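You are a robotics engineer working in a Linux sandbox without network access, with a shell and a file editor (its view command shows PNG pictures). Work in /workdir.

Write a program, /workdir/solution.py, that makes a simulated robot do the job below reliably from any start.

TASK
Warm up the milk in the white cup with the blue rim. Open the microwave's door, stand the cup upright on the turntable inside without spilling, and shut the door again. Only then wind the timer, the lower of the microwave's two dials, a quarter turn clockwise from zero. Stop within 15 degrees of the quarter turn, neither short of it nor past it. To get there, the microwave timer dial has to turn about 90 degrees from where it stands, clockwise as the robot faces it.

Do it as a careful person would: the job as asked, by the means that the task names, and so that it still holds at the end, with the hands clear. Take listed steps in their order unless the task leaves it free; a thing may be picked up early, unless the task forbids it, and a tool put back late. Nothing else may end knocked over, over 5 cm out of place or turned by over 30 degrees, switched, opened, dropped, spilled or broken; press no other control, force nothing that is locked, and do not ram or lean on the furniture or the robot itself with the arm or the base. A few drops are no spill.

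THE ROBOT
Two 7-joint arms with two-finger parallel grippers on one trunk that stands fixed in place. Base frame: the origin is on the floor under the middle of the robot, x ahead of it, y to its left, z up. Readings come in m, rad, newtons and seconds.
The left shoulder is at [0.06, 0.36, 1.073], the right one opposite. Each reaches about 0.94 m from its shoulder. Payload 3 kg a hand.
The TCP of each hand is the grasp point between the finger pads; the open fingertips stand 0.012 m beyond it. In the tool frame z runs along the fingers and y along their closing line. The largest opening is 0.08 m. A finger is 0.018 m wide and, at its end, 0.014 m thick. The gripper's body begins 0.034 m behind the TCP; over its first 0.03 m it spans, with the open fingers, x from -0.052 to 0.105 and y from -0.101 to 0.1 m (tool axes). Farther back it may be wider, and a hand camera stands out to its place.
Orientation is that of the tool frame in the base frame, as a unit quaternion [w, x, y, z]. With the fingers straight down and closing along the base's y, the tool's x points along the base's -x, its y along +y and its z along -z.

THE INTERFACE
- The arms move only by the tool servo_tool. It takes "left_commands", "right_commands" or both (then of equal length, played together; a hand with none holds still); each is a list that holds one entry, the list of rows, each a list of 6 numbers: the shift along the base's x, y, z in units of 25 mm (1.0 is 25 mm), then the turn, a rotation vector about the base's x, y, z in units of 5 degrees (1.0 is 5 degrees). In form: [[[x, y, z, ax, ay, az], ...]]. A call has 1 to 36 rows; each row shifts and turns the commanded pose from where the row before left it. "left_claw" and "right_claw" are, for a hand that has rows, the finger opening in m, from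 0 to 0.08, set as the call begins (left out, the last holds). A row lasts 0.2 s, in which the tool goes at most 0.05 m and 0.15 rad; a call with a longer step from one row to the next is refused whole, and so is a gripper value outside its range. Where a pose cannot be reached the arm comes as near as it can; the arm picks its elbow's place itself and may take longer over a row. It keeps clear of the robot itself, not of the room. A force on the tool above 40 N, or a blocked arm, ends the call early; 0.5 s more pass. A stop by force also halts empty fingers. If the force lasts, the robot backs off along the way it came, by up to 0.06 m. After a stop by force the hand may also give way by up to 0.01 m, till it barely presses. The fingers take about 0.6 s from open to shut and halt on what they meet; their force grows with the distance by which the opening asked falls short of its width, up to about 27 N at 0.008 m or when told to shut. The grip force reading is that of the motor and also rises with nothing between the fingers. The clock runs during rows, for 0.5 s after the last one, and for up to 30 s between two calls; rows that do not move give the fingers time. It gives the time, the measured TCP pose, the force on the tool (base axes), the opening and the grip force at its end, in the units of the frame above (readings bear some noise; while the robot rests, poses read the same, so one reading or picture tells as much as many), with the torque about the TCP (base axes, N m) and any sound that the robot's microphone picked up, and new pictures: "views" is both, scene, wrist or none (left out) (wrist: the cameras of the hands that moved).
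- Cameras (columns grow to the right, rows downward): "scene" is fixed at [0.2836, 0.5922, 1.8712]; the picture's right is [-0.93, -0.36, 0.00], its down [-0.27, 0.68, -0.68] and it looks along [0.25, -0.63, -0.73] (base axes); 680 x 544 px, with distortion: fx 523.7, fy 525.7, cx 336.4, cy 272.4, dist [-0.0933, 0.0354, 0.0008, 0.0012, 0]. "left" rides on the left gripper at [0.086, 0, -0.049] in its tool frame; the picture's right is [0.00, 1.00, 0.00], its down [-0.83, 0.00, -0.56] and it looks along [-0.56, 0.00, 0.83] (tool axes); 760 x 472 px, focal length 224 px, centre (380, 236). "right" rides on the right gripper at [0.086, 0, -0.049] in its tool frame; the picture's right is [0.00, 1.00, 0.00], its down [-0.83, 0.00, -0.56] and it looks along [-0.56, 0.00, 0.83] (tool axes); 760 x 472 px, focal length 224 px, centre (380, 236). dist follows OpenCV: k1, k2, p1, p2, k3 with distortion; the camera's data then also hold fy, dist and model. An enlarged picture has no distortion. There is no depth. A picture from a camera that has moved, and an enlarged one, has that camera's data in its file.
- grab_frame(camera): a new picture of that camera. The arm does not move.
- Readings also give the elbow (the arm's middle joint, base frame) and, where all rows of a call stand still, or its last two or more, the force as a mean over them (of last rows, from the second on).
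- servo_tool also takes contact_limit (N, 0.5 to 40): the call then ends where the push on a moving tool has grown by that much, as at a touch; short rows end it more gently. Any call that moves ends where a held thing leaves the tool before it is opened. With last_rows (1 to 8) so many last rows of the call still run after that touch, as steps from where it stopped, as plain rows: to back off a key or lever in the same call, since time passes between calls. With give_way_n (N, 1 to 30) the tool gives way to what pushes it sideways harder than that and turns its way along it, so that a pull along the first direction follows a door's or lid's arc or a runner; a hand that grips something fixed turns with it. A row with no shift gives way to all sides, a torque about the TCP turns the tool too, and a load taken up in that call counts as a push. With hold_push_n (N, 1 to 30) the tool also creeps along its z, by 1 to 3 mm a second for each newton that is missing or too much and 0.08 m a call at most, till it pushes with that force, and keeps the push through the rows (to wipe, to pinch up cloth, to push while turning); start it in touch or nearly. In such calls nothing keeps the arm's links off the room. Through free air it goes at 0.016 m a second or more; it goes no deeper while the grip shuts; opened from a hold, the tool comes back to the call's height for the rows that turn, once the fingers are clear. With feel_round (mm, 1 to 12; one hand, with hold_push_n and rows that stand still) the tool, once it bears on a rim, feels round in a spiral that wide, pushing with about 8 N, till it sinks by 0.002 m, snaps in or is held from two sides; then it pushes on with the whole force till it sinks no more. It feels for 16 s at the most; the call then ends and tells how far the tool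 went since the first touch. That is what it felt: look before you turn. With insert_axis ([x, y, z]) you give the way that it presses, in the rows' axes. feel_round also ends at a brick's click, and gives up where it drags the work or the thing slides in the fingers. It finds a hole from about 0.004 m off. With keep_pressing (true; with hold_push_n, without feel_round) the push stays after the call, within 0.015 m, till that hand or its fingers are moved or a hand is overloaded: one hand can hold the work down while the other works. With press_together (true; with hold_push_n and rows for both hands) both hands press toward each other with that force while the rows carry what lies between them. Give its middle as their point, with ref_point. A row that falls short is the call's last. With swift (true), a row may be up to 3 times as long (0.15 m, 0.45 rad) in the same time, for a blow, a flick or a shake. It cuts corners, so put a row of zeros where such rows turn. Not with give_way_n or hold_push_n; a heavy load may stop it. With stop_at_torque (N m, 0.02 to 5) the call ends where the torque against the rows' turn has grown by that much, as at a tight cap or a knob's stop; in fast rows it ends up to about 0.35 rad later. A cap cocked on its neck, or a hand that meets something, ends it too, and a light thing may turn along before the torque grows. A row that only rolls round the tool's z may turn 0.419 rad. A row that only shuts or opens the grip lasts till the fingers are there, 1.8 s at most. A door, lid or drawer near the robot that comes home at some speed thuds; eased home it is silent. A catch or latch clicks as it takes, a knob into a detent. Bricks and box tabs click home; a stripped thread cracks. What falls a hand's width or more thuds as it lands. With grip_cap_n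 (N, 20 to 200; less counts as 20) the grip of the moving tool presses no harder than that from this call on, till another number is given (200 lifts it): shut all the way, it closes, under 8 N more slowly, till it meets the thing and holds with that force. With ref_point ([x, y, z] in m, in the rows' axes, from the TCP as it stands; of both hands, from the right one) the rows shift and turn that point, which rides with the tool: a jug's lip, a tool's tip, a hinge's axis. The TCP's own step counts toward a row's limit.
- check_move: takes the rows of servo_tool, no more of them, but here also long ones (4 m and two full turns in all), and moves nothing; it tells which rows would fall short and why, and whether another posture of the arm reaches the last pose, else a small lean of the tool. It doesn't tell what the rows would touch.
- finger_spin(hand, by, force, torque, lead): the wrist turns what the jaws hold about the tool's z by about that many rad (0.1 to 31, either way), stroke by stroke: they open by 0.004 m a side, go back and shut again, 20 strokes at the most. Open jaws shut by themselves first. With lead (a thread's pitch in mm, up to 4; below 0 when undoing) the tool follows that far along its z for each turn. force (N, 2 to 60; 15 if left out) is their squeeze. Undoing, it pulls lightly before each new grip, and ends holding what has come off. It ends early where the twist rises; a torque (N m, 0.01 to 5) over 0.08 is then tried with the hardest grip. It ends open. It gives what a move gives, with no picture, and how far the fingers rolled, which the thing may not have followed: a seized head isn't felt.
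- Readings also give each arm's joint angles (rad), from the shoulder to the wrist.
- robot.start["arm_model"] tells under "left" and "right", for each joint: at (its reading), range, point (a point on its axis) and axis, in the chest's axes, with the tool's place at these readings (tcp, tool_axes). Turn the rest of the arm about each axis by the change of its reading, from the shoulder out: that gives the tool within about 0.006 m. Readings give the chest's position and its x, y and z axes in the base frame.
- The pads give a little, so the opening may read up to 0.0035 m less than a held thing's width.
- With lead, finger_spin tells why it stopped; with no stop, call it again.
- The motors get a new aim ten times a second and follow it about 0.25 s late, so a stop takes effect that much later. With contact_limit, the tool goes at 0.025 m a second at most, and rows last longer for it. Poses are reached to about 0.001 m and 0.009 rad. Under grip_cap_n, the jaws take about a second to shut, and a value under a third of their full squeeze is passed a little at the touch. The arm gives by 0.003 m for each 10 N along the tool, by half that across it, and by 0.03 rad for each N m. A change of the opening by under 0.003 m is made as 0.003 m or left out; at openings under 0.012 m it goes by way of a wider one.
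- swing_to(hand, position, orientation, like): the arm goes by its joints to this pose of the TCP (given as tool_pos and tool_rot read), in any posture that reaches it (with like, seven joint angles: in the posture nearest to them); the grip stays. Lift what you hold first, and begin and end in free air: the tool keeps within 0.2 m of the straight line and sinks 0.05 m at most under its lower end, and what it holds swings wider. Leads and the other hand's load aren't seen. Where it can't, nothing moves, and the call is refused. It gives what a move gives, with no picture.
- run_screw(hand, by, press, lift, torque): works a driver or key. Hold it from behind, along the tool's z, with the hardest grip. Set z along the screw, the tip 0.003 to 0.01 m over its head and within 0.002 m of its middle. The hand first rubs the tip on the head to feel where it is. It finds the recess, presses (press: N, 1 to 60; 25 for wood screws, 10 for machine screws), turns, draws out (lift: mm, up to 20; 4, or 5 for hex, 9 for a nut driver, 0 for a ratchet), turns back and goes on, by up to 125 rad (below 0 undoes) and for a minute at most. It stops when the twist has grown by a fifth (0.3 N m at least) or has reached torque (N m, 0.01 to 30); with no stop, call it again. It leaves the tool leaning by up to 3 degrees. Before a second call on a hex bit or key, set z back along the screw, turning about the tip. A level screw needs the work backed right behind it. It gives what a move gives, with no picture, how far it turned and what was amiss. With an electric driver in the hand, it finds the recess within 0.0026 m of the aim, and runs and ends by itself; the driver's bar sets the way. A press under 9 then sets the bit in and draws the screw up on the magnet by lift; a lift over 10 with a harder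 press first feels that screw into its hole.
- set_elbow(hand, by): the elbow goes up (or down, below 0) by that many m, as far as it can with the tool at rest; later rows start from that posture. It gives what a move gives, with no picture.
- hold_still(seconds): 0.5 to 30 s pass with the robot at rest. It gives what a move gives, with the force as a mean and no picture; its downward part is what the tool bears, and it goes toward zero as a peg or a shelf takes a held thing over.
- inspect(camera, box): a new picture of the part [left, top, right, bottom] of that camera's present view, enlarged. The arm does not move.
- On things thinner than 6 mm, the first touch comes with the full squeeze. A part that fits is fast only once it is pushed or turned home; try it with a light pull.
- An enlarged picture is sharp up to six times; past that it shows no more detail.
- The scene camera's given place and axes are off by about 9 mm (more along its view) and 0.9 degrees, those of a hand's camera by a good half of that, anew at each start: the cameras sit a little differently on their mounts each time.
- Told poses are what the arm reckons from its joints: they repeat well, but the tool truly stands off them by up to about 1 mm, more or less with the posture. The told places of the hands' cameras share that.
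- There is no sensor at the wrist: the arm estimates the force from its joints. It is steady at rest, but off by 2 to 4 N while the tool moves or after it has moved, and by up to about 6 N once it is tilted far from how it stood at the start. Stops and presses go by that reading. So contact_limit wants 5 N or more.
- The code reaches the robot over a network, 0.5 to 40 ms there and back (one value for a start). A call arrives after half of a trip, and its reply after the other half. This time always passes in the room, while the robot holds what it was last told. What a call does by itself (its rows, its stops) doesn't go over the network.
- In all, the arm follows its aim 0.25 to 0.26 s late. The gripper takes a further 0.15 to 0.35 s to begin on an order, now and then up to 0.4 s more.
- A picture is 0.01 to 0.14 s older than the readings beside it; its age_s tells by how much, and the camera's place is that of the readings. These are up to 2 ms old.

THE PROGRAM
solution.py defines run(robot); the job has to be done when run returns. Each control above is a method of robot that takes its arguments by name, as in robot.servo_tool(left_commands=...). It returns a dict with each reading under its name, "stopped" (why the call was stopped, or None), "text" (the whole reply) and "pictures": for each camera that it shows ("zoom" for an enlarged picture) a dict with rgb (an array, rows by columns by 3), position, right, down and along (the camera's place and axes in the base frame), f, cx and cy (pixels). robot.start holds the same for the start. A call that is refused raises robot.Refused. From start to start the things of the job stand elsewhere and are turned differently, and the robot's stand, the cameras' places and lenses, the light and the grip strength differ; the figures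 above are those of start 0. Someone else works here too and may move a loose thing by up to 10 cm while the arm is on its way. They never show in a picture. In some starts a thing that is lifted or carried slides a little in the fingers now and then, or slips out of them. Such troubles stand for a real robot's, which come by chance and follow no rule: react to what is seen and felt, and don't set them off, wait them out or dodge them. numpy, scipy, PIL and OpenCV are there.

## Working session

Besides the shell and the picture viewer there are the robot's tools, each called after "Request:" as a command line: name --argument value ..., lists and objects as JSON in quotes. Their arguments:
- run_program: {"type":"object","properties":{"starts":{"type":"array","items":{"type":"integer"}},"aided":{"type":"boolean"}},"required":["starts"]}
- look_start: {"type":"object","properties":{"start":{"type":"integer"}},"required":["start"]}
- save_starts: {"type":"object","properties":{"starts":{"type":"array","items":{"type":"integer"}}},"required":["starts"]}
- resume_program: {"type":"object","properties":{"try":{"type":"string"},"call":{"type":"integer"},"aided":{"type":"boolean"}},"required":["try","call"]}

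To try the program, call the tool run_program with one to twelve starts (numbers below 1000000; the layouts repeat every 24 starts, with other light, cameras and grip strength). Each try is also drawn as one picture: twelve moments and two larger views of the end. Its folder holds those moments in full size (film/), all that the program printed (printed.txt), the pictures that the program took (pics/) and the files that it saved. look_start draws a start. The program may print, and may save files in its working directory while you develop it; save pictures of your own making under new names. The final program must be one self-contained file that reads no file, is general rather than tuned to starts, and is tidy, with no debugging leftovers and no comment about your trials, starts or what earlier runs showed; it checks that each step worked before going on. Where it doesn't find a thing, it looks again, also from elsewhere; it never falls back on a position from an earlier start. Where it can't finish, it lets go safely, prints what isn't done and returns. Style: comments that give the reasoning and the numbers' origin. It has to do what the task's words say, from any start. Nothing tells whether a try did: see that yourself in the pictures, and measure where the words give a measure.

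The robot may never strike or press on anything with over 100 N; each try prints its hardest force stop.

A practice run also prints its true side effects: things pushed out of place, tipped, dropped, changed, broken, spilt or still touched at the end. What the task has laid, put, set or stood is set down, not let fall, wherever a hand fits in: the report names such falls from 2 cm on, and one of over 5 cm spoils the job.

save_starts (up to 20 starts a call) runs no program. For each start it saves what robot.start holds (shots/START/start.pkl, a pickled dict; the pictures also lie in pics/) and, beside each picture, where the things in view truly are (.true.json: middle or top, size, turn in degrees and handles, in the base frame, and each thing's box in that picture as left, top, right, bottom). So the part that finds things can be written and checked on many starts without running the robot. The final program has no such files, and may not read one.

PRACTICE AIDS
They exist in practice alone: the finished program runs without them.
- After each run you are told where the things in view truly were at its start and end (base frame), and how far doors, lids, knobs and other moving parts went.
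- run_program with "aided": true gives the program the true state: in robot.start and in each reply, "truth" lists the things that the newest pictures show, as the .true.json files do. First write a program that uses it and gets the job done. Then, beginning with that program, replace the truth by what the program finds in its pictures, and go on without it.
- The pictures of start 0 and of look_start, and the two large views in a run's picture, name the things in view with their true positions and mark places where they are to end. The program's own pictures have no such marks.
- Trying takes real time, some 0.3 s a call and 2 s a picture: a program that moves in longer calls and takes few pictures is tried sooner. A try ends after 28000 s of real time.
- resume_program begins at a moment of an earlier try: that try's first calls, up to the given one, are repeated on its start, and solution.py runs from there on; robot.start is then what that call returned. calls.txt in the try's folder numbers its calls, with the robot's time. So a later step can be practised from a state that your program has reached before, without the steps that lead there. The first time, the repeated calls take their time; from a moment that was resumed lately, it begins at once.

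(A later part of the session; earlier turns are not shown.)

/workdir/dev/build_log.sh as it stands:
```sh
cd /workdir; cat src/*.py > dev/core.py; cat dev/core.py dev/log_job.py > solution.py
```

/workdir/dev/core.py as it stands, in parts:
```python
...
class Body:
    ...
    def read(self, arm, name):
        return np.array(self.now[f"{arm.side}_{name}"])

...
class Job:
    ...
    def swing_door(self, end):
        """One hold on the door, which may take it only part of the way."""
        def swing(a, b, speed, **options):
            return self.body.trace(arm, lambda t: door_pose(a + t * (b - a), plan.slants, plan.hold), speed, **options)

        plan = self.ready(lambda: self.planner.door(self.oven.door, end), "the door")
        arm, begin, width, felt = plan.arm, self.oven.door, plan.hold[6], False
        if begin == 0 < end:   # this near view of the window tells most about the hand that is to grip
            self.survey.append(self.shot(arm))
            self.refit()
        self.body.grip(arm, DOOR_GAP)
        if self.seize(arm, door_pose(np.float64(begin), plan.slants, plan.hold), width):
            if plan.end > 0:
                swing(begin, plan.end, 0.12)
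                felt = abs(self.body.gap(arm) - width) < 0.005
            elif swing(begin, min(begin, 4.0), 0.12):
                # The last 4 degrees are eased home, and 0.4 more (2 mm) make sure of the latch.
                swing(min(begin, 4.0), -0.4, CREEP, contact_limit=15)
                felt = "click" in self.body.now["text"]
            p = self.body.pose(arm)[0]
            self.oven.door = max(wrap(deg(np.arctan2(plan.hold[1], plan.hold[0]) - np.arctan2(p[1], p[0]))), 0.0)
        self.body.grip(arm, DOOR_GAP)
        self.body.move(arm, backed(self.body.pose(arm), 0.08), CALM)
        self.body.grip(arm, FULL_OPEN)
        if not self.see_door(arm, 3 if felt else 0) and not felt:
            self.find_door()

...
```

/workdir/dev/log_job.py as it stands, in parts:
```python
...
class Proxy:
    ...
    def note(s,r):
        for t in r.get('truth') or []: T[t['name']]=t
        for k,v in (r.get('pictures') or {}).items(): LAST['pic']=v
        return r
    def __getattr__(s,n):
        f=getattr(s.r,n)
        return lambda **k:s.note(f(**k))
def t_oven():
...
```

```bash
cd /workdir; export OMP_NUM_THREADS=1 OPENBLAS_NUM_THREADS=1; (python dev/t2.py 11 $(seq 0 2 22) > /tmp/a.txt &  python dev/t2.py 11 $(seq 1 2 23) > /tmp/b.txt; wait); cat /tmp/a.txt /tmp/b.txt | wc -l; grep -h BAD /tmp/a.txt /tmp/b.txt; grep -hE "[LR]0\.[3-6]" /tmp/a.txt /tmp/b.txt; cat /tmp/a.txt /tmp/b.txt | awk '{n=gsub(/st /,""); c[n]++} END {for (k in c) print k,c[k]}'
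```

```text
288
BAD 2 3 [ 0.2   -0.362] 80  NONE at [ 0.2   -0.362] 79 0s
BAD 2 5 [ 0.214 -0.401] 90  NONE at [ 0.214 -0.401] 89 0s
BAD 6 5 [ 0.229 -0.209] -18  NONE at [ 0.229 -0.209] -18 0s
BAD 6 10 [ 0.22  -0.188] -12  NONE at [ 0.22  -0.188] -11 0s
BAD 8 10 [ 0.239 -0.209] 4  NONE at [ 0.239 -0.209] 3 0s
BAD 10 1 [ 0.192 -0.228] 131  NONE at [ 0.192 -0.228] 131 0s
BAD 10 4 [ 0.269 -0.308] 130  NONE at [ 0.269 -0.308] 130 3s
BAD 10 10 [ 0.223 -0.218] 163  NONE at [ 0.223 -0.218] 162 0s
BAD 16 5 [ 0.214 -0.07 ] 76  NONE at [ 0.214 -0.07 ] 76 0s
BAD 18 2 [ 0.193 -0.239] -174  NONE at [ 0.193 -0.239] -173 0s
BAD 18 7 [ 0.199 -0.214] -171  NONE at [ 0.199 -0.214] -170 0s
BAD 20 3 [ 0.227 -0.332] -118  NONE at [ 0.227 -0.332] -117 0s
BAD 20 6 [ 0.199 -0.282] -137  NONE at [ 0.199 -0.282] -136 0s
BAD 20 7 [ 0.22  -0.382] -113  NONE at [ 0.22  -0.382] -112 0s
BAD 20 8 [ 0.205 -0.322] -127  NONE at [ 0.205 -0.322] -126 2s
BAD 7 2 [ 0.243 -0.139] 3  NONE at [ 0.243 -0.139] 3 0s
BAD 9 2 [ 0.233 -0.378] 59  NONE at [ 0.233 -0.378] 59 0s
BAD 9 4 [ 0.26  -0.392] 95  NONE at [ 0.26  -0.392] 95 3s
BAD 9 5 [ 0.243 -0.405] 90  NONE at [ 0.243 -0.405] 89 0s
BAD 9 10 [ 0.241 -0.355] 63  NONE at [ 0.241 -0.355] 63 0s
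BAD 15 4 [ 0.201 -0.119] 120  NONE at [ 0.201 -0.119] 120 2s
BAD 15 6 [ 0.247 -0.178] 102  NONE at [ 0.247 -0.178] 101 0s
BAD 15 9 [ 0.247 -0.155] 117  NONE at [ 0.247 -0.155] 117 0s
BAD 15 10 [ 0.234 -0.227] 110  NONE at [ 0.234 -0.227] 109 0s
BAD 23 2 [ 0.207 -0.291] -100  NONE at [ 0.207 -0.291] -99 0s
BAD 23 3 [ 0.236 -0.345] -99  NONE at [ 0.236 -0.345] -98 0s
BAD 23 5 [ 0.257 -0.293] -81  NONE at [ 0.257 -0.293] -81 0s
BAD 23 6 [ 0.244 -0.311] -97  NONE at [ 0.244 -0.311] -97 0s
BAD 23 9 [ 0.223 -0.385] -95  NONE at [ 0.223 -0.385] -95 0s
BAD 23 10 [ 0.2   -0.368] -102  NONE at [ 0.2   -0.368] -102 0s
OK  2 4 [ 0.196 -0.305] 81 st L0.37 p18/46 ->30; carry L0.99 p18 off0.045 6s
OK  2 10 [ 0.188 -0.411] 94 st L0.61 p5/65 ->102; carry L0.99 p18 off0.045 1s
OK  6 8 [ 0.204 -0.212] -9 st R0.44 p18/46 ->-12; carry R0.98 p18 off0.025 4s
OK  8 4 [ 0.208 -0.211] 3 st L0.55 p18/46 ->2; carry R0.99 p18 off0.025 8s
OK  8 7 [ 0.205 -0.25 ] -5 st L0.55 p18/46 ->-7; carry R0.99 p18 off0.025 7s
OK  8 8 [ 0.21 -0.15] 15 st L0.55 p18/46 ->14; carry L0.95 p18 off0.000 8s
OK  20 1 [ 0.18  -0.361] -105 st R0.51 p5/65 ->-106; st L0.80 p52/53 ->-17; carry L0.99 p18 off0.000 6s
OK  1 4 [ 0.101 -0.225] -152 st R0.60 p5/65 ->-101; carry R0.89 p26 off0.080 3s
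OK  1 5 [ 0.142 -0.072] -123 st L1.42 p52/53 ->-141; st R0.65 p5/65 ->-100; carry R0.97 p26 off0.080 1s
OK  1 6 [ 0.181 -0.083] -143 st L1.01 p20/62 ->-153; st R0.55 p5/65 ->-104; carry R0.95 p26 off0.080 1s
OK  1 7 [ 0.18 -0.1 ] -133 st L0.35 p20/62 ->168; st L1.86 p45/53 ->118; st L1.84 p45/53 ->86; st R0.79 p5/65 ->57; carry R0.99 p18 off0.065 3s
OK  1 9 [ 0.158 -0.183] -133 st L1.16 p45/53 ->-139; st R0.47 p5/65 ->-88; carry R0.95 p26 off0.080 2s
OK  1 10 [ 0.066 -0.151] -150 st L1.84 p45/53 ->148; st L1.84 p45/53 ->95; st R0.57 p5/65 ->63; carry R0.99 p18 off0.080 3s
OK  3 11 [ 0.173 -0.185] -95 st R0.61 p26/43 ->-36; carry R0.99 p18 off0.025 4s
OK  9 1 [ 0.2  -0.41] 77 carry R0.53 p18 off0.025 1s
OK  17 1 [ 0.133 -0.358] 108 st R0.53 p18/46 ->68; carry L0.99 p18 off0.045 2s
OK  17 3 [ 0.171 -0.407] 112 st R0.66 p5/65 ->122; carry L0.96 p12 off0.025 1s
OK  19 6 [ 0.214 -0.409] -16 carry R0.34 p12 off0.000 1s
OK  19 7 [ 0.211 -0.392] -17 st R0.55 p18/46 ->-16; carry R0.96 p12 off0.000 6s
OK  21 5 [ 0.18  -0.257] 141 st L0.57 p20/62 ->112; carry R0.98 p26 off0.045 1s
OK  23 4 [ 0.207 -0.27 ] -74 st R0.49 p18/46 ->-39; carry R0.96 p12 off0.000 5s
0 168
1 98
2 14
3 7
4 1
```

```bash
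cd /workdir; grep -n "found\|NOT THERE" runs/012_start52/log.txt | sed 's/np.float64//g; s/array//g' | cut -c1-200; cat >> dev/log_job.py <<'EOF'
EOF
python - <<'EOF'
s=open('/workdir/dev/log_job.py').read()
s=s.replace("        return lambda **k:s.note(f(**k))","        if n=='set_elbow': print('      set_elbow',k)\n        return lambda **k:s.note(f(**k))")
open('/workdir/dev/log_job.py','w').write(s)
EOF
sh dev/build_log.sh; df -h /workdir | tail -1; du -sh runs
```

```text
39:found (([ 0.0513, -0.3969,  1.13  ]), (112.0)) true (([ 0.0514, -0.3975,  1.1297]), 113, 0)
47:   NOT THERE
59:found (([ 0.0601, -0.38  ,  1.13  ]), (98.0)) true (([ 0.0593, -0.3807,  1.1297]), 98, 0)
/dev/vda        252G  3.6G   78G   5% /
2.1G	runs
```

Request:
run_program --starts '[58,60,61,62,63,64,65,66,67,68,69,70]' --aided true

```text
start 58: the program ran to its end; ended at 145 s after 93 calls; force stops 0; side effects: none; picture: runs/016_start58/film.png
truly, at the start (base frame, m): microwave door middle [0.706, -0.054, 1.001], turned to 0.0 degrees (shut 0.0, open 100.0); coffee cup middle [0.854, -0.164, 1.16], turned 147.0 degrees; microwave timer dial middle [0.678, -0.284, 0.957], turned to 0.0 degrees (shut 0.0, open 300.0); microwave power dial middle [0.678, -0.284, 1.054], turned to 180.0 degrees (shut 0.0, open 180.0); savory drawer middle [0.933, -0.397, 1.34], slid to 0.0 (shut 0.0, open 0.117); allspice drawer middle [0.933, -0.275, 1.34], slid to 0.0 (shut 0.0, open 0.117); dinner plate middle [0.937, -0.47, 1.437], turned -178.0 degrees; dinner plate middle [0.937, -0.471, 1.446], turned 179.0 degrees; cinnamon drawer middle [0.933, -0.397, 1.245], slid to 0.0 (shut 0.0, open 0.117); dinner plate middle [0.939, -0.471, 1.455], turned 177.0 degrees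; lovage drawer middle [0.933, -0.519, 1.34], slid to 0.0 (shut 0.0, open 0.117); cloves drawer middle [0.933, -0.275, 1.245], slid to 0.0 (shut 0.0, open 0.117); cake plate middle [0.928, -0.206, 1.437], turned 180.0 degrees; cake plate middle [0.929, -0.205, 1.428], turned -178.0 degrees; cake plate middle [0.927, -0.205, 1.446], turned -179.0 degrees; cake plate middle [0.929, -0.205, 1.455], turned 180.0 degrees
truly, at the end (base frame, m): microwave door middle [0.52, 0.132, 1.001], turned to 99.2 degrees (shut 0.0, open 100.0); coffee cup middle [0.778, -0.048, 1.16], turned 95.0 degrees; microwave plate top [0.872, -0.062, 0.912], turned -90.0 degrees; microwave timer dial middle [0.678, -0.284, 0.957], turned to 0.0 degrees (shut 0.0, open 300.0)
truly, parts that move: microwave door turns from 0 (shut) to 100 (open) degrees: 0 at the start, 0 to 99.2 on the way, 99.2 at the end; microwave timer dial turns from 0 (shut) to 300 (open) degrees: 0 at the start, 0 to 0 on the way, 0 at the end; microwave power dial turns from 0 (shut) to 180 (open) degrees: 180 at the start, 180 to 180 on the way, 180 at the end; savory drawer slides from 0 (shut) to 117 (open) mm: 0 at the start, 0 to 0 on the way, 0 at the end; allspice drawer slides from 0 (shut) to 117 (open) mm: 0 at the start, 0 to 0 on the way, 0 at the end; cinnamon drawer slides from 0 (shut) to 117 (open) mm: 0 at the start, 0 to 0 on the way, 0 at the end; lovage drawer slides from 0 (shut) to 117 (open) mm: 0 at the start, 0 to 0 on the way, 0 at the end; cloves drawer slides from 0 (shut) to 117 (open) mm: 0 at the start, 0 to 0 on the way, 0 at the end
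                                               ^
NameError: name 'k' is not defined

start 60: the program ran to its end; ended at 138 s after 90 calls; force stops 0; side effects: none; picture: runs/016_start60/film.png
truly, at the start (base frame, m): microwave door middle [0.706, 0.046, 1.001], turned to 0.0 degrees (shut 0.0, open 100.0); coffee cup middle [0.764, 0.04, 1.16], turned 142.0 degrees; microwave timer dial middle [0.678, -0.184, 0.957], turned to 0.0 degrees (shut 0.0, open 300.0); microwave power dial middle [0.678, -0.184, 1.054], turned to 180.0 degrees (shut 0.0, open 180.0)
truly, at the end (base frame, m): microwave door middle [0.52, 0.231, 1.001], turned to 99.2 degrees (shut 0.0, open 100.0); coffee cup middle [0.78, 0.012, 1.16], turned 82.0 degrees; microwave timer dial middle [0.678, -0.184, 0.957], turned to 0.0 degrees (shut 0.0, open 300.0); microwave power dial middle [0.678, -0.184, 1.054], turned to 180.0 degrees (shut 0.0, open 180.0); nutmeg drawer middle [0.933, -0.053, 1.245], slid to 0.0 (shut 0.0, open 0.117); paprika drawer middle [0.933, -0.053, 1.34], slid to 0.0 (shut 0.0, open 0.117); caraway drawer middle [0.933, 0.069, 1.245], slid to 0.0 (shut 0.0, open 0.117); cloves drawer middle [0.933, -0.175, 1.245], slid to 0.0 (shut 0.0, open 0.117); ginger drawer middle [0.933, 0.069, 1.34], slid to 0.0 (shut 0.0, open 0.117); allspice drawer middle [0.933, -0.175, 1.34], slid to 0.0 (shut 0.0, open 0.117); cake plate middle [0.929, -0.105, 1.428], turned -178.0 degrees; cake plate middle [0.928, -0.106, 1.437], turned 180.0 degrees; cake plate middle [0.927, -0.105, 1.446], turned -179.0 degrees; cake plate middle [0.929, -0.105, 1.455], turned 180.0 degrees; pepper drawer middle [0.933, 0.191, 1.245], slid to 0.0 (shut 0.0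, open 0.117); cinnamon drawer middle [0.933, -0.297, 1.245], slid to 0.0 (shut 0.0, open 0.117)
truly, parts that move: microwave door turns from 0 (shut) to 100 (open) degrees: 0 at the start, 0 to 99.2 on the way, 99.2 at the end; microwave timer dial turns from 0 (shut) to 300 (open) degrees: 0 at the start, 0 to 0 on the way, 0 at the end; microwave power dial turns from 0 (shut) to 180 (open) degrees: 180 at the start, 180 to 180 on the way, 180 at the end; pepper drawer slides from 0 (shut) to 117 (open) mm: 0 at the start, 0 to 0 on the way, 0 at the end; caraway drawer slides from 0 (shut) to 117 (open) mm: 0 at the start, 0 to 0 on the way, 0 at the end; fennel drawer slides from 0 (shut) to 117 (open) mm: 0 at the start, 0 to 0 on the way, 0 at the end; ginger drawer slides from 0 (shut) to 117 (open) mm: 0 at the start, 0 to 0 on the way, 0 at the end; nutmeg drawer slides from 0 (shut) to 117 (open) mm: 0 at the start, 0 to 0 on the way, 0 at the end
                                               ^
NameError: name 'k' is not defined

start 61: the program ran to its end; ended at 147 s after 92 calls; force stops 0; side effects: none; picture: runs/016_start61/film.png
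truly, at the start (base frame, m): microwave door middle [0.706, -0.004, 1.001], turned to 0.0 degrees (shut 0.0, open 100.0); coffee cup middle [0.761, 0.064, 1.16], turned 133.0 degrees; microwave timer dial middle [0.678, -0.234, 0.957], turned to 0.0 degrees (shut 0.0, open 300.0)
truly, at the end (base frame, m): microwave door middle [0.52, 0.181, 1.001], turned to 99.1 degrees (shut 0.0, open 100.0); coffee cup middle [0.779, -0.038, 1.16], turned 84.0 degrees; microwave timer dial middle [0.678, -0.234, 0.957], turned to 0.0 degrees (shut 0.0, open 300.0); microwave power dial middle [0.678, -0.234, 1.054], turned to 180.0 degrees (shut 0.0, open 180.0); nutmeg drawer middle [0.933, -0.103, 1.245], slid to 0.0 (shut 0.0, open 0.117); paprika drawer middle [0.933, -0.103, 1.34], slid to 0.0 (shut 0.0, open 0.117); caraway drawer middle [0.933, 0.019, 1.245], slid to 0.0 (shut 0.0, open 0.117); cloves drawer middle [0.933, -0.225, 1.245], slid to 0.0 (shut 0.0, open 0.117); ginger drawer middle [0.933, 0.019, 1.34], slid to 0.0 (shut 0.0, open 0.117); allspice drawer middle [0.933, -0.225, 1.34], slid to 0.0 (shut 0.0, open 0.117); cake plate middle [0.929, -0.155, 1.428], turned -178.0 degrees; cake plate middle [0.928, -0.156, 1.437], turned 180.0 degrees; cake plate middle [0.927, -0.155, 1.446], turned -179.0 degrees; cake plate middle [0.929, -0.155, 1.455], turned 180.0 degrees; pepper drawer middle [0.933, 0.141, 1.245], slid to 0.0 (shut 0.0, open 0.117); fennel drawer middle [0.933, 0.141, 1.34], slid to 0.0 (shut 0.0, open 0.117)
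truly, parts that move: microwave door turns from 0 (shut) to 100 (open) degrees: 0 at the start, 0 to 99.2 on the way, 99.1 at the end; microwave timer dial turns from 0 (shut) to 300 (open) degrees: 0 at the start, 0 to 0 on the way, 0 at the end; microwave power dial turns from 0 (shut) to 180 (open) degrees: 180 at the start, 180 to 180 on the way, 180 at the end; microwave turntable turns from 0 (shut) to 90 (open) degrees: 0 at the start, 0 to 0 on the way, 0 at the end; caraway drawer slides from 0 (shut) to 117 (open) mm: 0 at the start, 0 to 0 on the way, 0 at the end; nutmeg drawer slides from 0 (shut) to 117 (open) mm: 0 at the start, 0 to 0 on the way, 0 at the end; ginger drawer slides from 0 (shut) to 117 (open) mm: 0 at the start, 0 to 0 on the way, 0 at the end; paprika drawer slides from 0 (shut) to 117 (open) mm: 0 at the start, 0 to 0 on the way, 0 at the end
                                               ^
NameError: name 'k' is not defined

start 62: the program ran to its end; ended at 98 s after 59 calls; force stops 0; side effects: none; picture: runs/016_start62/film.png
truly, at the start (base frame, m): microwave door middle [0.706, 0.046, 1.001], turned to 0.0 degrees (shut 0.0, open 100.0); coffee cup middle [0.763, 0.02, 1.16], turned -60.0 degrees; microwave timer dial middle [0.678, -0.184, 0.957], turned to 0.0 degrees (shut 0.0, open 300.0)
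truly, at the end (base frame, m): microwave door middle [0.52, 0.231, 1.001], turned to 99.0 degrees (shut 0.0, open 100.0); coffee cup middle [0.763, 0.02, 1.16], turned -60.0 degrees; microwave timer dial middle [0.678, -0.184, 0.957], turned to 0.0 degrees (shut 0.0, open 300.0); caraway drawer middle [0.933, 0.069, 1.245], slid to 0.0 (shut 0.0, open 0.117); ginger drawer middle [0.933, 0.069, 1.34], slid to 0.0 (shut 0.0, open 0.117); pepper drawer middle [0.933, 0.191, 1.245], slid to 0.0 (shut 0.0, open 0.117); spice tin lid middle [0.938, 0.191, 1.255], turned -90.0 degrees; nutmeg drawer middle [0.933, -0.053, 1.245], slid to 0.0 (shut 0.0, open 0.117); fennel drawer middle [0.933, 0.191, 1.34], slid to 0.0 (shut 0.0, open 0.117); spice tin lid middle [0.938, -0.053, 1.255], turned -90.0 degrees; paprika drawer middle [0.933, -0.053, 1.34], slid to 0.0 (shut 0.0, open 0.117); microwave power dial middle [0.678, -0.184, 1.054], turned to 180.0 degrees (shut 0.0, open 180.0); dinner plate middle [0.948, 0.119, 1.428], turned 178.0 degrees; dinner plate middle [0.948, 0.12, 1.437], turned 179.0 degrees; dinner plate middle [0.949, 0.119, 1.446], turned 179.0 degrees; dinner plate middle [0.949, 0.12, 1.455], turned -179.0 degrees
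truly, parts that move: microwave door turns from 0 (shut) to 100 (open) degrees: 0 at the start, 0 to 99 on the way, 99 at the end; microwave timer dial turns from 0 (shut) to 300 (open) degrees: 0 at the start, 0 to 0 on the way, 0 at the end; microwave power dial turns from 0 (shut) to 180 (open) degrees: 180 at the start, 180 to 180 on the way, 180 at the end; fennel drawer slides from 0 (shut) to 117 (open) mm: 0 at the start, 0 to 0 on the way, 0 at the end; pepper drawer slides from 0 (shut) to 117 (open) mm: 0 at the start, 0 to 0 on the way, 0 at the end; ginger drawer slides from 0 (shut) to 117 (open) mm: 0 at the start, 0 to 0 on the way, 0 at the end; caraway drawer slides from 0 (shut) to 117 (open) mm: 0 at the start, 0 to 0 on the way, 0 at the end; nutmeg drawer slides from 0 (shut) to 117 (open) mm: 0 at the start, 0 to 0 on the way, 0 at the end
                                               ^
NameError: name 'k' is not defined

start 63: the program ran to its end; ended at 315 s after 184 calls; force stops 0; side effects: none; picture: runs/016_start63/film.png
truly, at the start (base frame, m): microwave door middle [0.679, 0.249, 1.001], turned to 0.0 degrees (shut 0.0, open 100.0); coffee cup middle [0.803, 0.353, 1.16], turned 149.0 degrees; microwave timer dial middle [0.822, 0.067, 0.957], turned to 0.0 degrees (shut 0.0, open 300.0); fennel drawer middle [0.737, 0.512, 1.34], slid to 0.0 (shut 0.0, open 0.117); dinner plate middle [0.797, 0.472, 1.464], turned -134.0 degrees; dinner plate middle [0.797, 0.473, 1.437], turned -136.0 degrees; dinner plate middle [0.798, 0.473, 1.455], turned -134.0 degrees; dinner plate middle [0.798, 0.472, 1.446], turned -136.0 degrees; dinner plate middle [0.798, 0.472, 1.428], turned -137.0 degrees
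truly, at the end (base frame, m): microwave door middle [0.679, 0.249, 1.001], turned to -0.0 degrees (shut 0.0, open 100.0); coffee cup middle [0.805, 0.313, 0.942], turned -149.0 degrees; microwave timer dial middle [0.822, 0.067, 0.957], turned to 89.2 degrees (shut 0.0, open 300.0); hand brush middle [0.353, 0.863, 0.924], turned -135.0 degrees; poker middle [0.287, 0.947, 0.893], turned -132.0 degrees
truly, parts that move: microwave door turns from 0 (shut) to 100 (open) degrees: 0 at the start, 0 to 99.1 on the way, -0 at the end; microwave timer dial turns from 0 (shut) to 300 (open) degrees: 0 at the start, 0 to 92.5 on the way, 89.2 at the end; fennel drawer slides from 0 (shut) to 117 (open) mm: 0 at the start, 0 to 0 on the way, 0 at the end; pepper drawer slides from 0 (shut) to 117 (open) mm: 0 at the start, 0 to 0 on the way, 0 at the end; caraway drawer slides from 0 (shut) to 117 (open) mm: 0 at the start, 0 to 0 on the way, 0 at the end; ginger drawer slides from 0 (shut) to 117 (open) mm: 0 at the start, 0 to 0 on the way, 0 at the end; microwave power dial turns from 0 (shut) to 180 (open) degrees: 180 at the start, 180 to 180 on the way, 180 at the end; nutmeg drawer slides from 0 (shut) to 117 (open) mm: 0 at the start, 0 to 0 on the way, 0 at the end
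The milk is in the microwave, the door is shut and the timer is wound.

start 64: the program ran to its end; ended at 268 s after 148 calls; force stops 0; side effects: none; picture: runs/016_start64/film.png
truly, at the start (base frame, m): microwave door middle [0.749, 0.249, 1.001], turned to 0.0 degrees (shut 0.0, open 100.0); coffee cup middle [0.774, 0.392, 1.16], turned 125.0 degrees; microwave timer dial middle [0.892, 0.067, 0.957], turned to 0.0 degrees (shut 0.0, open 300.0); fennel drawer middle [0.808, 0.512, 1.34], slid to 0.0 (shut 0.0, open 0.117); pepper drawer middle [0.808, 0.512, 1.245], slid to 0.0 (shut 0.0, open 0.117); spice tin lid middle [0.811, 0.516, 1.255], turned -45.0 degrees; dinner plate middle [0.868, 0.472, 1.428], turned -137.0 degrees; dinner plate middle [0.868, 0.473, 1.437], turned -136.0 degrees; dinner plate middle [0.869, 0.472, 1.446], turned -136.0 degrees; dinner plate middle [0.869, 0.473, 1.455], turned -134.0 degrees; dinner plate middle [0.868, 0.472, 1.464], turned -134.0 degrees; ginger drawer middle [0.894, 0.426, 1.34], slid to 0.0 (shut 0.0, open 0.117); caraway drawer middle [0.894, 0.426, 1.245], slid to 0.0 (shut 0.0, open 0.117)
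truly, at the end (base frame, m): microwave door middle [0.749, 0.249, 1.001], turned to -0.0 degrees (shut 0.0, open 100.0); coffee cup middle [0.923, 0.308, 0.942], turned -154.0 degrees; microwave timer dial middle [0.892, 0.067, 0.957], turned to 87.3 degrees (shut 0.0, open 300.0); hand brush middle [0.424, 0.863, 0.924], turned -135.0 degrees
truly, parts that move: microwave door turns from 0 (shut) to 100 (open) degrees: 0 at the start, 0 to 99.3 on the way, -0 at the end; microwave timer dial turns from 0 (shut) to 300 (open) degrees: 0 at the start, 0 to 90.3 on the way, 87.3 at the end; fennel drawer slides from 0 (shut) to 117 (open) mm: 0 at the start, 0 to 0 on the way, 0 at the end; pepper drawer slides from 0 (shut) to 117 (open) mm: 0 at the start, 0 to 0 on the way, 0 at the end; ginger drawer slides from 0 (shut) to 117 (open) mm: 0 at the start, 0 to 0 on the way, 0 at the end; caraway drawer slides from 0 (shut) to 117 (open) mm: 0 at the start, 0 to 0 on the way, 0 at the end; nutmeg drawer slides from 0 (shut) to 117 (open) mm: 0 at the start, 0 to 0 on the way, 0 at the end; paprika drawer slides from 0 (shut) to 117 (open) mm: 0 at the start, 0 to 0 on the way, 0 at the end
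   TRACE FAILED
   dial seen 90.0 contrast 8.94 true 89.3
      reach right  t 268.4 [-1.154 -0.356 -0.038  2.005 -0.01   1.695 -0.286] astray 0.005 cpu 0.0
The milk is in the microwave, the door is shut and the timer is wound.

start 65: the program ran to its end; ended at 289 s after 167 calls; force stops 0; side effects: none; picture: runs/016_start65/film.png
truly, at the start (base frame, m): microwave door middle [0.756, 0.196, 1.001], turned to 0.0 degrees (shut 0.0, open 100.0); coffee cup middle [0.823, -0.053, 1.16], turned 98.0 degrees; microwave timer dial middle [0.728, -0.034, 0.957], turned to 0.0 degrees (shut 0.0, open 300.0)
truly, at the end (base frame, m): microwave door middle [0.756, 0.196, 1.001], turned to -0.0 degrees (shut 0.0, open 100.0); coffee cup middle [0.939, 0.172, 0.942], turned -109.0 degrees; microwave timer dial middle [0.728, -0.034, 0.957], turned to 88.8 degrees (shut 0.0, open 300.0)
truly, parts that move: microwave door turns from 0 (shut) to 100 (open) degrees: 0 at the start, 0 to 99.3 on the way, -0 at the end; microwave timer dial turns from 0 (shut) to 300 (open) degrees: 0 at the start, 0 to 92.7 on the way, 88.8 at the end; soda maker gas button slides from 0 (shut) to 4 (open) mm: -0 at the start, -0 to -0 on the way, -0 at the end; soda maker head slides from 0 (shut) to 36 (open) mm: 0.6 at the start, 0.6 to 0.6 on the way, 0.6 at the end; microwave power dial turns from 0 (shut) to 180 (open) degrees: 180 at the start, 180 to 180 on the way, 180 at the end; paprika drawer slides from 0 (shut) to 117 (open) mm: 0 at the start, 0 to 0 on the way, 0 at the end; nutmeg drawer slides from 0 (shut) to 117 (open) mm: 0 at the start, 0 to 0 on the way, 0 at the end; caraway drawer slides from 0 (shut) to 117 (open) mm: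 0 at the start, 0 to 0 on the way, 0 at the end
The milk is in the microwave, the door is shut and the timer is wound.

start 66: the program ran to its end; ended at 152 s after 95 calls; force stops 0; side effects: none; picture: runs/016_start66/film.png
truly, at the start (base frame, m): microwave door middle [0.706, 0.046, 1.001], turned to 0.0 degrees (shut 0.0, open 100.0); coffee cup middle [0.779, -0.01, 1.16], turned -154.0 degrees; microwave timer dial middle [0.678, -0.184, 0.957], turned to 0.0 degrees (shut 0.0, open 300.0); microwave power dial middle [0.678, -0.184, 1.054], turned to 180.0 degrees (shut 0.0, open 180.0)
truly, at the end (base frame, m): microwave door middle [0.52, 0.231, 1.001], turned to 99.0 degrees (shut 0.0, open 100.0); coffee cup middle [0.779, -0.014, 1.16], turned -84.0 degrees; microwave plate top [0.872, 0.037, 0.912], turned -90.0 degrees; microwave timer dial middle [0.678, -0.184, 0.957], turned to 0.0 degrees (shut 0.0, open 300.0); caraway drawer middle [0.933, 0.069, 1.245], slid to 0.0 (shut 0.0, open 0.117); ginger drawer middle [0.933, 0.069, 1.34], slid to 0.0 (shut 0.0, open 0.117); nutmeg drawer middle [0.933, -0.053, 1.245], slid to 0.0 (shut 0.0, open 0.117); spice tin lid middle [0.938, -0.053, 1.255], turned -90.0 degrees; pepper drawer middle [0.933, 0.191, 1.245], slid to 0.0 (shut 0.0, open 0.117); paprika drawer middle [0.933, -0.053, 1.34], slid to 0.0 (shut 0.0, open 0.117); spice tin lid middle [0.938, 0.191, 1.255], turned -90.0 degrees; fennel drawer middle [0.933, 0.191, 1.34], slid to 0.0 (shut 0.0, open 0.117); microwave power dial middle [0.678, -0.184, 1.054], turned to 180.0 degrees (shut 0.0, open 180.0); dinner plate middle [0.948, 0.12, 1.428], turned 178.0 degrees; dinner plate middle [0.948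, 0.121, 1.437], turned 179.0 degrees; cloves drawer middle [0.933, -0.175, 1.245], slid to 0.0 (shut 0.0, open 0.117)
truly, parts that move: microwave door turns from 0 (shut) to 100 (open) degrees: 0 at the start, 0 to 99 on the way, 99 at the end; microwave timer dial turns from 0 (shut) to 300 (open) degrees: 0 at the start, 0 to 0 on the way, 0 at the end; microwave power dial turns from 0 (shut) to 180 (open) degrees: 180 at the start, 180 to 180 on the way, 180 at the end; caraway drawer slides from 0 (shut) to 117 (open) mm: 0 at the start, 0 to 0 on the way, 0 at the end; ginger drawer slides from 0 (shut) to 117 (open) mm: 0 at the start, 0 to 0 on the way, 0 at the end; pepper drawer slides from 0 (shut) to 117 (open) mm: 0 at the start, 0 to 0 on the way, 0 at the end; fennel drawer slides from 0 (shut) to 117 (open) mm: 0 at the start, 0 to 0 on the way, 0 at the end; nutmeg drawer slides from 0 (shut) to 117 (open) mm: 0 at the start, 0 to 0 on the way, 0 at the end
                                               ^
NameError: name 'k' is not defined

start 67: the program ran to its end; ended at 10 s after 9 calls; force stops 0; side effects: none; picture: runs/016_start67/film.png
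truly, at the start (base frame, m): microwave door middle [0.706, -0.004, 1.001], turned to 0.0 degrees (shut 0.0, open 100.0); coffee cup middle [0.823, -0.261, 1.16], turned -5.0 degrees; microwave timer dial middle [0.678, -0.234, 0.957], turned to 0.0 degrees (shut 0.0, open 300.0)
truly, at the end (base frame, m): microwave door middle [0.706, -0.004, 1.001], turned to 0.0 degrees (shut 0.0, open 100.0); coffee cup middle [0.823, -0.261, 1.16], turned -5.0 degrees; microwave timer dial middle [0.678, -0.234, 0.957], turned to 0.0 degrees (shut 0.0, open 300.0); microwave power dial middle [0.678, -0.234, 1.054], turned to 180.0 degrees (shut 0.0, open 180.0)
truly, parts that move: microwave door turns from 0 (shut) to 100 (open) degrees: 0 at the start, 0 to 0 on the way, 0 at the end; microwave timer dial turns from 0 (shut) to 300 (open) degrees: 0 at the start, 0 to 0 on the way, 0 at the end; microwave power dial turns from 0 (shut) to 180 (open) degrees: 180 at the start, 180 to 180 on the way, 180 at the end; pepper drawer slides from 0 (shut) to 117 (open) mm: 0 at the start, 0 to 0 on the way, 0 at the end; caraway drawer slides from 0 (shut) to 117 (open) mm: 0 at the start, 0 to 0 on the way, 0 at the end; fennel drawer slides from 0 (shut) to 117 (open) mm: 0 at the start, 0 to 0 on the way, 0 at the end; ginger drawer slides from 0 (shut) to 117 (open) mm: 0 at the start, 0 to 0 on the way, 0 at the end; nutmeg drawer slides from 0 (shut) to 117 (open) mm: 0 at the start, 0 to 0 on the way, 0 at the end
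                                               ^
NameError: name 'k' is not defined

start 68: the program ran to its end; ended at 43 s after 31 calls; force stops 0; side effects: none; picture: runs/016_start68/film.png
truly, at the start (base frame, m): microwave door middle [0.756, 0.096, 1.001], turned to 0.0 degrees (shut 0.0, open 100.0); coffee cup middle [0.879, -0.109, 1.16], turned -118.0 degrees; microwave timer dial middle [0.728, -0.134, 0.957], turned to 0.0 degrees (shut 0.0, open 300.0); microwave power dial middle [0.728, -0.134, 1.054], turned to 180.0 degrees (shut 0.0, open 180.0)
truly, at the end (base frame, m): microwave door middle [0.756, 0.096, 1.001], turned to 0.0 degrees (shut 0.0, open 100.0); coffee cup middle [0.879, -0.109, 1.16], turned -118.0 degrees; microwave timer dial middle [0.728, -0.134, 0.957], turned to 0.0 degrees (shut 0.0, open 300.0); fennel drawer middle [0.983, 0.241, 1.34], slid to 0.0 (shut 0.0, open 0.117); ginger drawer middle [0.983, 0.119, 1.34], slid to 0.0 (shut 0.0, open 0.117); pepper drawer middle [0.983, 0.241, 1.245], slid to 0.0 (shut 0.0, open 0.117); dinner plate middle [0.998, 0.17, 1.428], turned 178.0 degrees; dinner plate middle [0.998, 0.171, 1.437], turned 179.0 degrees; caraway drawer middle [0.983, 0.119, 1.245], slid to 0.0 (shut 0.0, open 0.117); dinner plate middle [0.999, 0.169, 1.446], turned 179.0 degrees; dinner plate middle [0.999, 0.17, 1.455], turned -179.0 degrees; dinner plate middle [0.997, 0.17, 1.464], turned -179.0 degrees; paprika drawer middle [0.983, -0.003, 1.34], slid to 0.0 (shut 0.0, open 0.117); nutmeg drawer middle [0.983, -0.003, 1.245], slid to 0.0 (shut 0.0, open 0.117); spice tin lid middle [0.988, -0.003, 1.255], turned -90.0 degrees
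truly, parts that move: microwave door turns from 0 (shut) to 100 (open) degrees: 0 at the start, 0 to 0 on the way, 0 at the end; microwave timer dial turns from 0 (shut) to 300 (open) degrees: 0 at the start, 0 to 0 on the way, 0 at the end; microwave power dial turns from 0 (shut) to 180 (open) degrees: 180 at the start, 180 to 180 on the way, 180 at the end; caraway drawer slides from 0 (shut) to 117 (open) mm: 0 at the start, 0 to 0 on the way, 0 at the end; nutmeg drawer slides from 0 (shut) to 117 (open) mm: 0 at the start, 0 to 0 on the way, 0 at the end; ginger drawer slides from 0 (shut) to 117 (open) mm: 0 at the start, 0 to 0 on the way, 0 at the end; paprika drawer slides from 0 (shut) to 117 (open) mm: 0 at the start, 0 to 0 on the way, 0 at the end; pepper drawer slides from 0 (shut) to 117 (open) mm: 0 at the start, 0 to 0 on the way, 0 at the end
                                               ^
NameError: name 'k' is not defined

start 69: the program ran to its end; ended at 43 s after 32 calls; force stops 0; side effects: none; picture: runs/016_start69/film.png
truly, at the start (base frame, m): microwave door middle [0.756, 0.096, 1.001], turned to 0.0 degrees (shut 0.0, open 100.0); coffee cup middle [0.822, 0.019, 1.16], turned 158.0 degrees; microwave plate top [0.922, 0.087, 0.912], turned -90.0 degrees; microwave timer dial middle [0.728, -0.134, 0.957], turned to 0.0 degrees (shut 0.0, open 300.0)
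truly, at the end (base frame, m): microwave door middle [0.756, 0.096, 1.001], turned to 0.0 degrees (shut 0.0, open 100.0); coffee cup middle [0.822, 0.019, 1.16], turned 158.0 degrees; microwave timer dial middle [0.728, -0.134, 0.957], turned to 0.0 degrees (shut 0.0, open 300.0); fennel drawer middle [0.983, 0.241, 1.34], slid to 0.0 (shut 0.0, open 0.117); ginger drawer middle [0.983, 0.119, 1.34], slid to 0.0 (shut 0.0, open 0.117); pepper drawer middle [0.983, 0.241, 1.245], slid to 0.0 (shut 0.0, open 0.117); spice tin lid middle [0.988, 0.241, 1.255], turned -90.0 degrees; dinner plate middle [0.998, 0.169, 1.428], turned 178.0 degrees; dinner plate middle [0.998, 0.17, 1.437], turned 179.0 degrees; caraway drawer middle [0.983, 0.119, 1.245], slid to 0.0 (shut 0.0, open 0.117); dinner plate middle [0.999, 0.169, 1.446], turned 179.0 degrees; dinner plate middle [0.999, 0.17, 1.455], turned -179.0 degrees; dinner plate middle [0.997, 0.169, 1.464], turned -179.0 degrees; paprika drawer middle [0.983, -0.003, 1.34], slid to 0.0 (shut 0.0, open 0.117); nutmeg drawer middle [0.983, -0.003, 1.245], slid to 0.0 (shut 0.0, open 0.117); spice tin lid middle [0.988, -0.003, 1.255], turned -90.0 degrees
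truly, parts that move: microwave door turns from 0 (shut) to 100 (open) degrees: 0 at the start, 0 to 0 on the way, 0 at the end; microwave timer dial turns from 0 (shut) to 300 (open) degrees: 0 at the start, 0 to 0 on the way, 0 at the end; microwave power dial turns from 0 (shut) to 180 (open) degrees: 180 at the start, 180 to 180 on the way, 180 at the end; caraway drawer slides from 0 (shut) to 117 (open) mm: 0 at the start, 0 to 0 on the way, 0 at the end; nutmeg drawer slides from 0 (shut) to 117 (open) mm: 0 at the start, 0 to 0 on the way, 0 at the end; cloves drawer slides from 0 (shut) to 117 (open) mm: 0 at the start, 0 to 0 on the way, 0 at the end; microwave turntable turns from 0 (shut) to 90 (open) degrees: 0 at the start, 0 to 0 on the way, 0 at the end; pepper drawer slides from 0 (shut) to 117 (open) mm: 0 at the start, 0 to 0 on the way, 0 at the end
                                               ^
NameError: name 'k' is not defined

start 70: the program ran to its end; ended at 42 s after 30 calls; force stops 0; side effects: none; picture: runs/016_start70/film.png
truly, at the start (base frame, m): microwave door middle [0.756, -0.004, 1.001], turned to 0.0 degrees (shut 0.0, open 100.0); coffee cup middle [0.81, -0.053, 1.16], turned 35.0 degrees; microwave timer dial middle [0.728, -0.234, 0.957], turned to 0.0 degrees (shut 0.0, open 300.0)
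truly, at the end (base frame, m): microwave door middle [0.756, -0.004, 1.001], turned to 0.0 degrees (shut 0.0, open 100.0); coffee cup middle [0.81, -0.053, 1.16], turned 35.0 degrees; microwave plate top [0.922, -0.013, 0.912], turned -90.0 degrees; microwave timer dial middle [0.728, -0.234, 0.957], turned to 0.0 degrees (shut 0.0, open 300.0); fennel drawer middle [0.983, 0.141, 1.34], slid to 0.0 (shut 0.0, open 0.117); dinner plate middle [0.998, 0.07, 1.428], turned 178.0 degrees; dinner plate middle [0.998, 0.071, 1.437], turned 179.0 degrees; ginger drawer middle [0.983, 0.019, 1.34], slid to 0.0 (shut 0.0, open 0.117); pepper drawer middle [0.983, 0.141, 1.245], slid to 0.0 (shut 0.0, open 0.117); spice tin lid middle [0.988, 0.141, 1.255], turned -90.0 degrees; dinner plate middle [0.999, 0.069, 1.446], turned 179.0 degrees; dinner plate middle [0.999, 0.07, 1.455], turned -179.0 degrees; dinner plate middle [0.997, 0.07, 1.464], turned -179.0 degrees; caraway drawer middle [0.983, 0.019, 1.245], slid to 0.0 (shut 0.0, open 0.117); paprika drawer middle [0.983, -0.103, 1.34], slid to 0.0 (shut 0.0, open 0.117)
truly, parts that move: microwave door turns from 0 (shut) to 100 (open) degrees: 0 at the start, 0 to 0 on the way, 0 at the end; microwave timer dial turns from 0 (shut) to 300 (open) degrees: 0 at the start, 0 to 0 on the way, 0 at the end; microwave power dial turns from 0 (shut) to 180 (open) degrees: 180 at the start, 180 to 180 on the way, 180 at the end; pepper drawer slides from 0 (shut) to 117 (open) mm: 0 at the start, 0 to 0 on the way, 0 at the end; caraway drawer slides from 0 (shut) to 117 (open) mm: 0 at the start, 0 to 0 on the way, 0 at the end; fennel drawer slides from 0 (shut) to 117 (open) mm: 0 at the start, 0 to 0 on the way, 0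 at the end; ginger drawer slides from 0 (shut) to 117 (open) mm: 0 at the start, 0 to 0 on the way, 0 at the end; nutmeg drawer slides from 0 (shut) to 117 (open) mm: 0 at the start, 0 to 0 on the way, 0 at the end
                                               ^
NameError: name 'k' is not defined
```

```bash
cd /workdir; python - <<'EOF'
s=open('/workdir/dev/log_job.py').read()
s=s.replace("        if n=='set_elbow': print('      set_elbow',k)\n        return lambda **k:s.note(f(**k))","        return lambda **k:(n=='set_elbow' and print('      set_elbow',k),s.note(f(**k)))[1]")
open('/workdir/dev/log_job.py','w').write(s)
EOF
python dev/sum.py '016_start6[345]'; grep -B8 -A8 "TRACE FAILED" runs/016_start64/log.txt | sed 's/np.float64//g; s/array//g' | cut -c1-230; for s in 63 65; do grep -B3 -A1 "click" runs/016_start$s/log.txt | cut -c1-200; done
```

```text
016_start63 oven 1.6mm 0.13 Fmax 11 t 314.5 do:R1.15 do:L1.12 ca:- st:L1.19 ca:L0.98 do:L1.12 do:L1.25 di:R1.40
016_start64 oven 2.0mm -0.22 Fmax 18 t 268.4 do:L1.58 do:L1.12 ca:L0.82 do:L0.77 di:R0.95
       TRACE FAILED
016_start65 oven 1.4mm 0.12 Fmax 8 t 288.8 do:L1.26 ca:- st:L1.05 ca:L0.96 do:L1.12 di:R1.40
move_cup True t 171.5
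plan door left room 0.77 hold=[ -0.037  -0.317   1.074   0.     68.    180.      0.012] slants=[-15. -15.] end=0.0 cpu 0.6
      reach left  t 178.2 [-0.049 -1.054  0.216  2.749  0.557  1.302 -1.244] astray 0.005 cpu 0.4
      play 6 t 180.4 left [-0.2949  0.1133  1.1479] F [-1.2, 0.3, -1.2] T [-0.31, -0.19, 0.35] gap 0.0456 0.1  
      play 26 t 186.1 left [-0.3073  0.0857  1.0742] F [-1.6, -0.7, -1.5] T [-0.19, -0.25, 0.3] gap 0.0456 0.1  
      play 6 t 188.4 left [-0.3089  0.0862  1.0745] F [-7.0, -3.9, -0.2] T [-0.03, -0.27, 0.55] gap 0.0142 21.1  
      play 35 t 195.9 left [-0.0579 -0.3125  1.074 ] F [-5.9, 3.4, -0.3] T [-0.35, -0.25, 0.4] gap 0.0141 21.1  
      play 9 t 198.3 left [-0.0383 -0.3153  1.0742] F [-7.0, 0.0, -0.1] T [0.0, -0.15, 0.56] gap 0.0138 20.9 STOP stopped in row 9 (left hand): the force on the tool changed by as much as was asked; the commanded pose now lies on 
   TRACE FAILED
      play 6 t 200.9 left [-0.0385 -0.3152  1.0742] F [-1.5, -1.3, -0.1] T [-0.18, -0.08, 0.16] gap 0.0458 0.0  
      play 8 t 203.0 left [-0.0675 -0.3106  1.1485] F [-0.2, -0.2, -2.4] T [-0.06, -0.07, -0.01] gap 0.0458 0.0  
      play 6 t 205.1 left [-0.0675 -0.3106  1.1484] F [-0.3, -0.3, -2.4] T [-0.06, -0.08, -0.01] gap 0.0797 0.1  
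   door seen 0.1 share 0.86 true -0.0
door now 0.26875560138759624 t 205.1
plan dial right room 0.95 pitch=0.0 begin=-26.0 cpu 0.3
      reach left  t 212.8 [-1.162 -0.351 -0.031  2.    -0.007  1.703 -0.288] astray 0.004 cpu 0.5
      reach right  t 220.8 [ 0.375  0.916  0.033  1.293  2.539  0.719 -0.007] astray 0.002 cpu 0.0
      play 26 t 236.5 left [-0.3031 -0.1004  1.0695] F [-0.2, 1.9, 0.0] T [-0.29, -0.1, 0.04] gap 0.046 0.1  
      play 6 t 238.6 left [-0.3034 -0.1005  1.0696] F [-0.8, 0.1, 0.1] T [-0.22, -0.21, 0.09] gap 0.0122 20.3  
      play 23 t 243.7 left [-0.0587 -0.3134  1.0697] F [-2.6, 0.9, -0.5] T [-0.01, -0.31, 0.15] gap 0.0122 19.7  
      play 9 t 246.0 left [-0.0379 -0.3166  1.0696] F [-10.6, 1.7, 0.1] T [-0.3, -0.11, -0.07] gap 0.0122 20.2  ['heard: click']
      play 6 t 248.6 left [-0.0379 -0.3166  1.0696] F [-1.9, 1.5, 0.1] T [-0.27, -0.05, 0.0] gap 0.046 0.0  
      play 26 t 206.8 left [-0.3078  0.0852  1.0745] F [0.4, 2.9, 2.7] T [0.0, -0.1, 0.08] gap 0.0459 0.1  
      play 6 t 209.1 left [-0.3072  0.0852  1.0741] F [2.0, 2.5, 2.7] T [-0.05, -0.01, 0.17] gap 0.0119 24.8  
      play 35 t 216.7 left [-0.0591 -0.315   1.0736] F [-2.1, 0.6, 0.6] T [0.12, -0.09, 0.22] gap 0.0119 24.7  
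      play 9 t 219.0 left [-0.0366 -0.3181  1.0738] F [-6.8, 4.2, 0.6] T [0.08, 0.05, -0.12] gap 0.0119 24.8  ['heard: click']
      play 6 t 221.8 left [-0.0366 -0.3181  1.0738] F [-2.8, 2.8, -0.3] T [-0.05, -0.2, -0.1] gap 0.0459 0.1  
```

```bash
cd /workdir; grep -c click runs/016_start64/log.txt; rm -f runs/016_start{58,60,61,62,66,67,68,69,70}/*.pkl; sh dev/build_log.sh; python -c "
import ast;ast.parse(open('solution.py').read())"
```

```text
1
```

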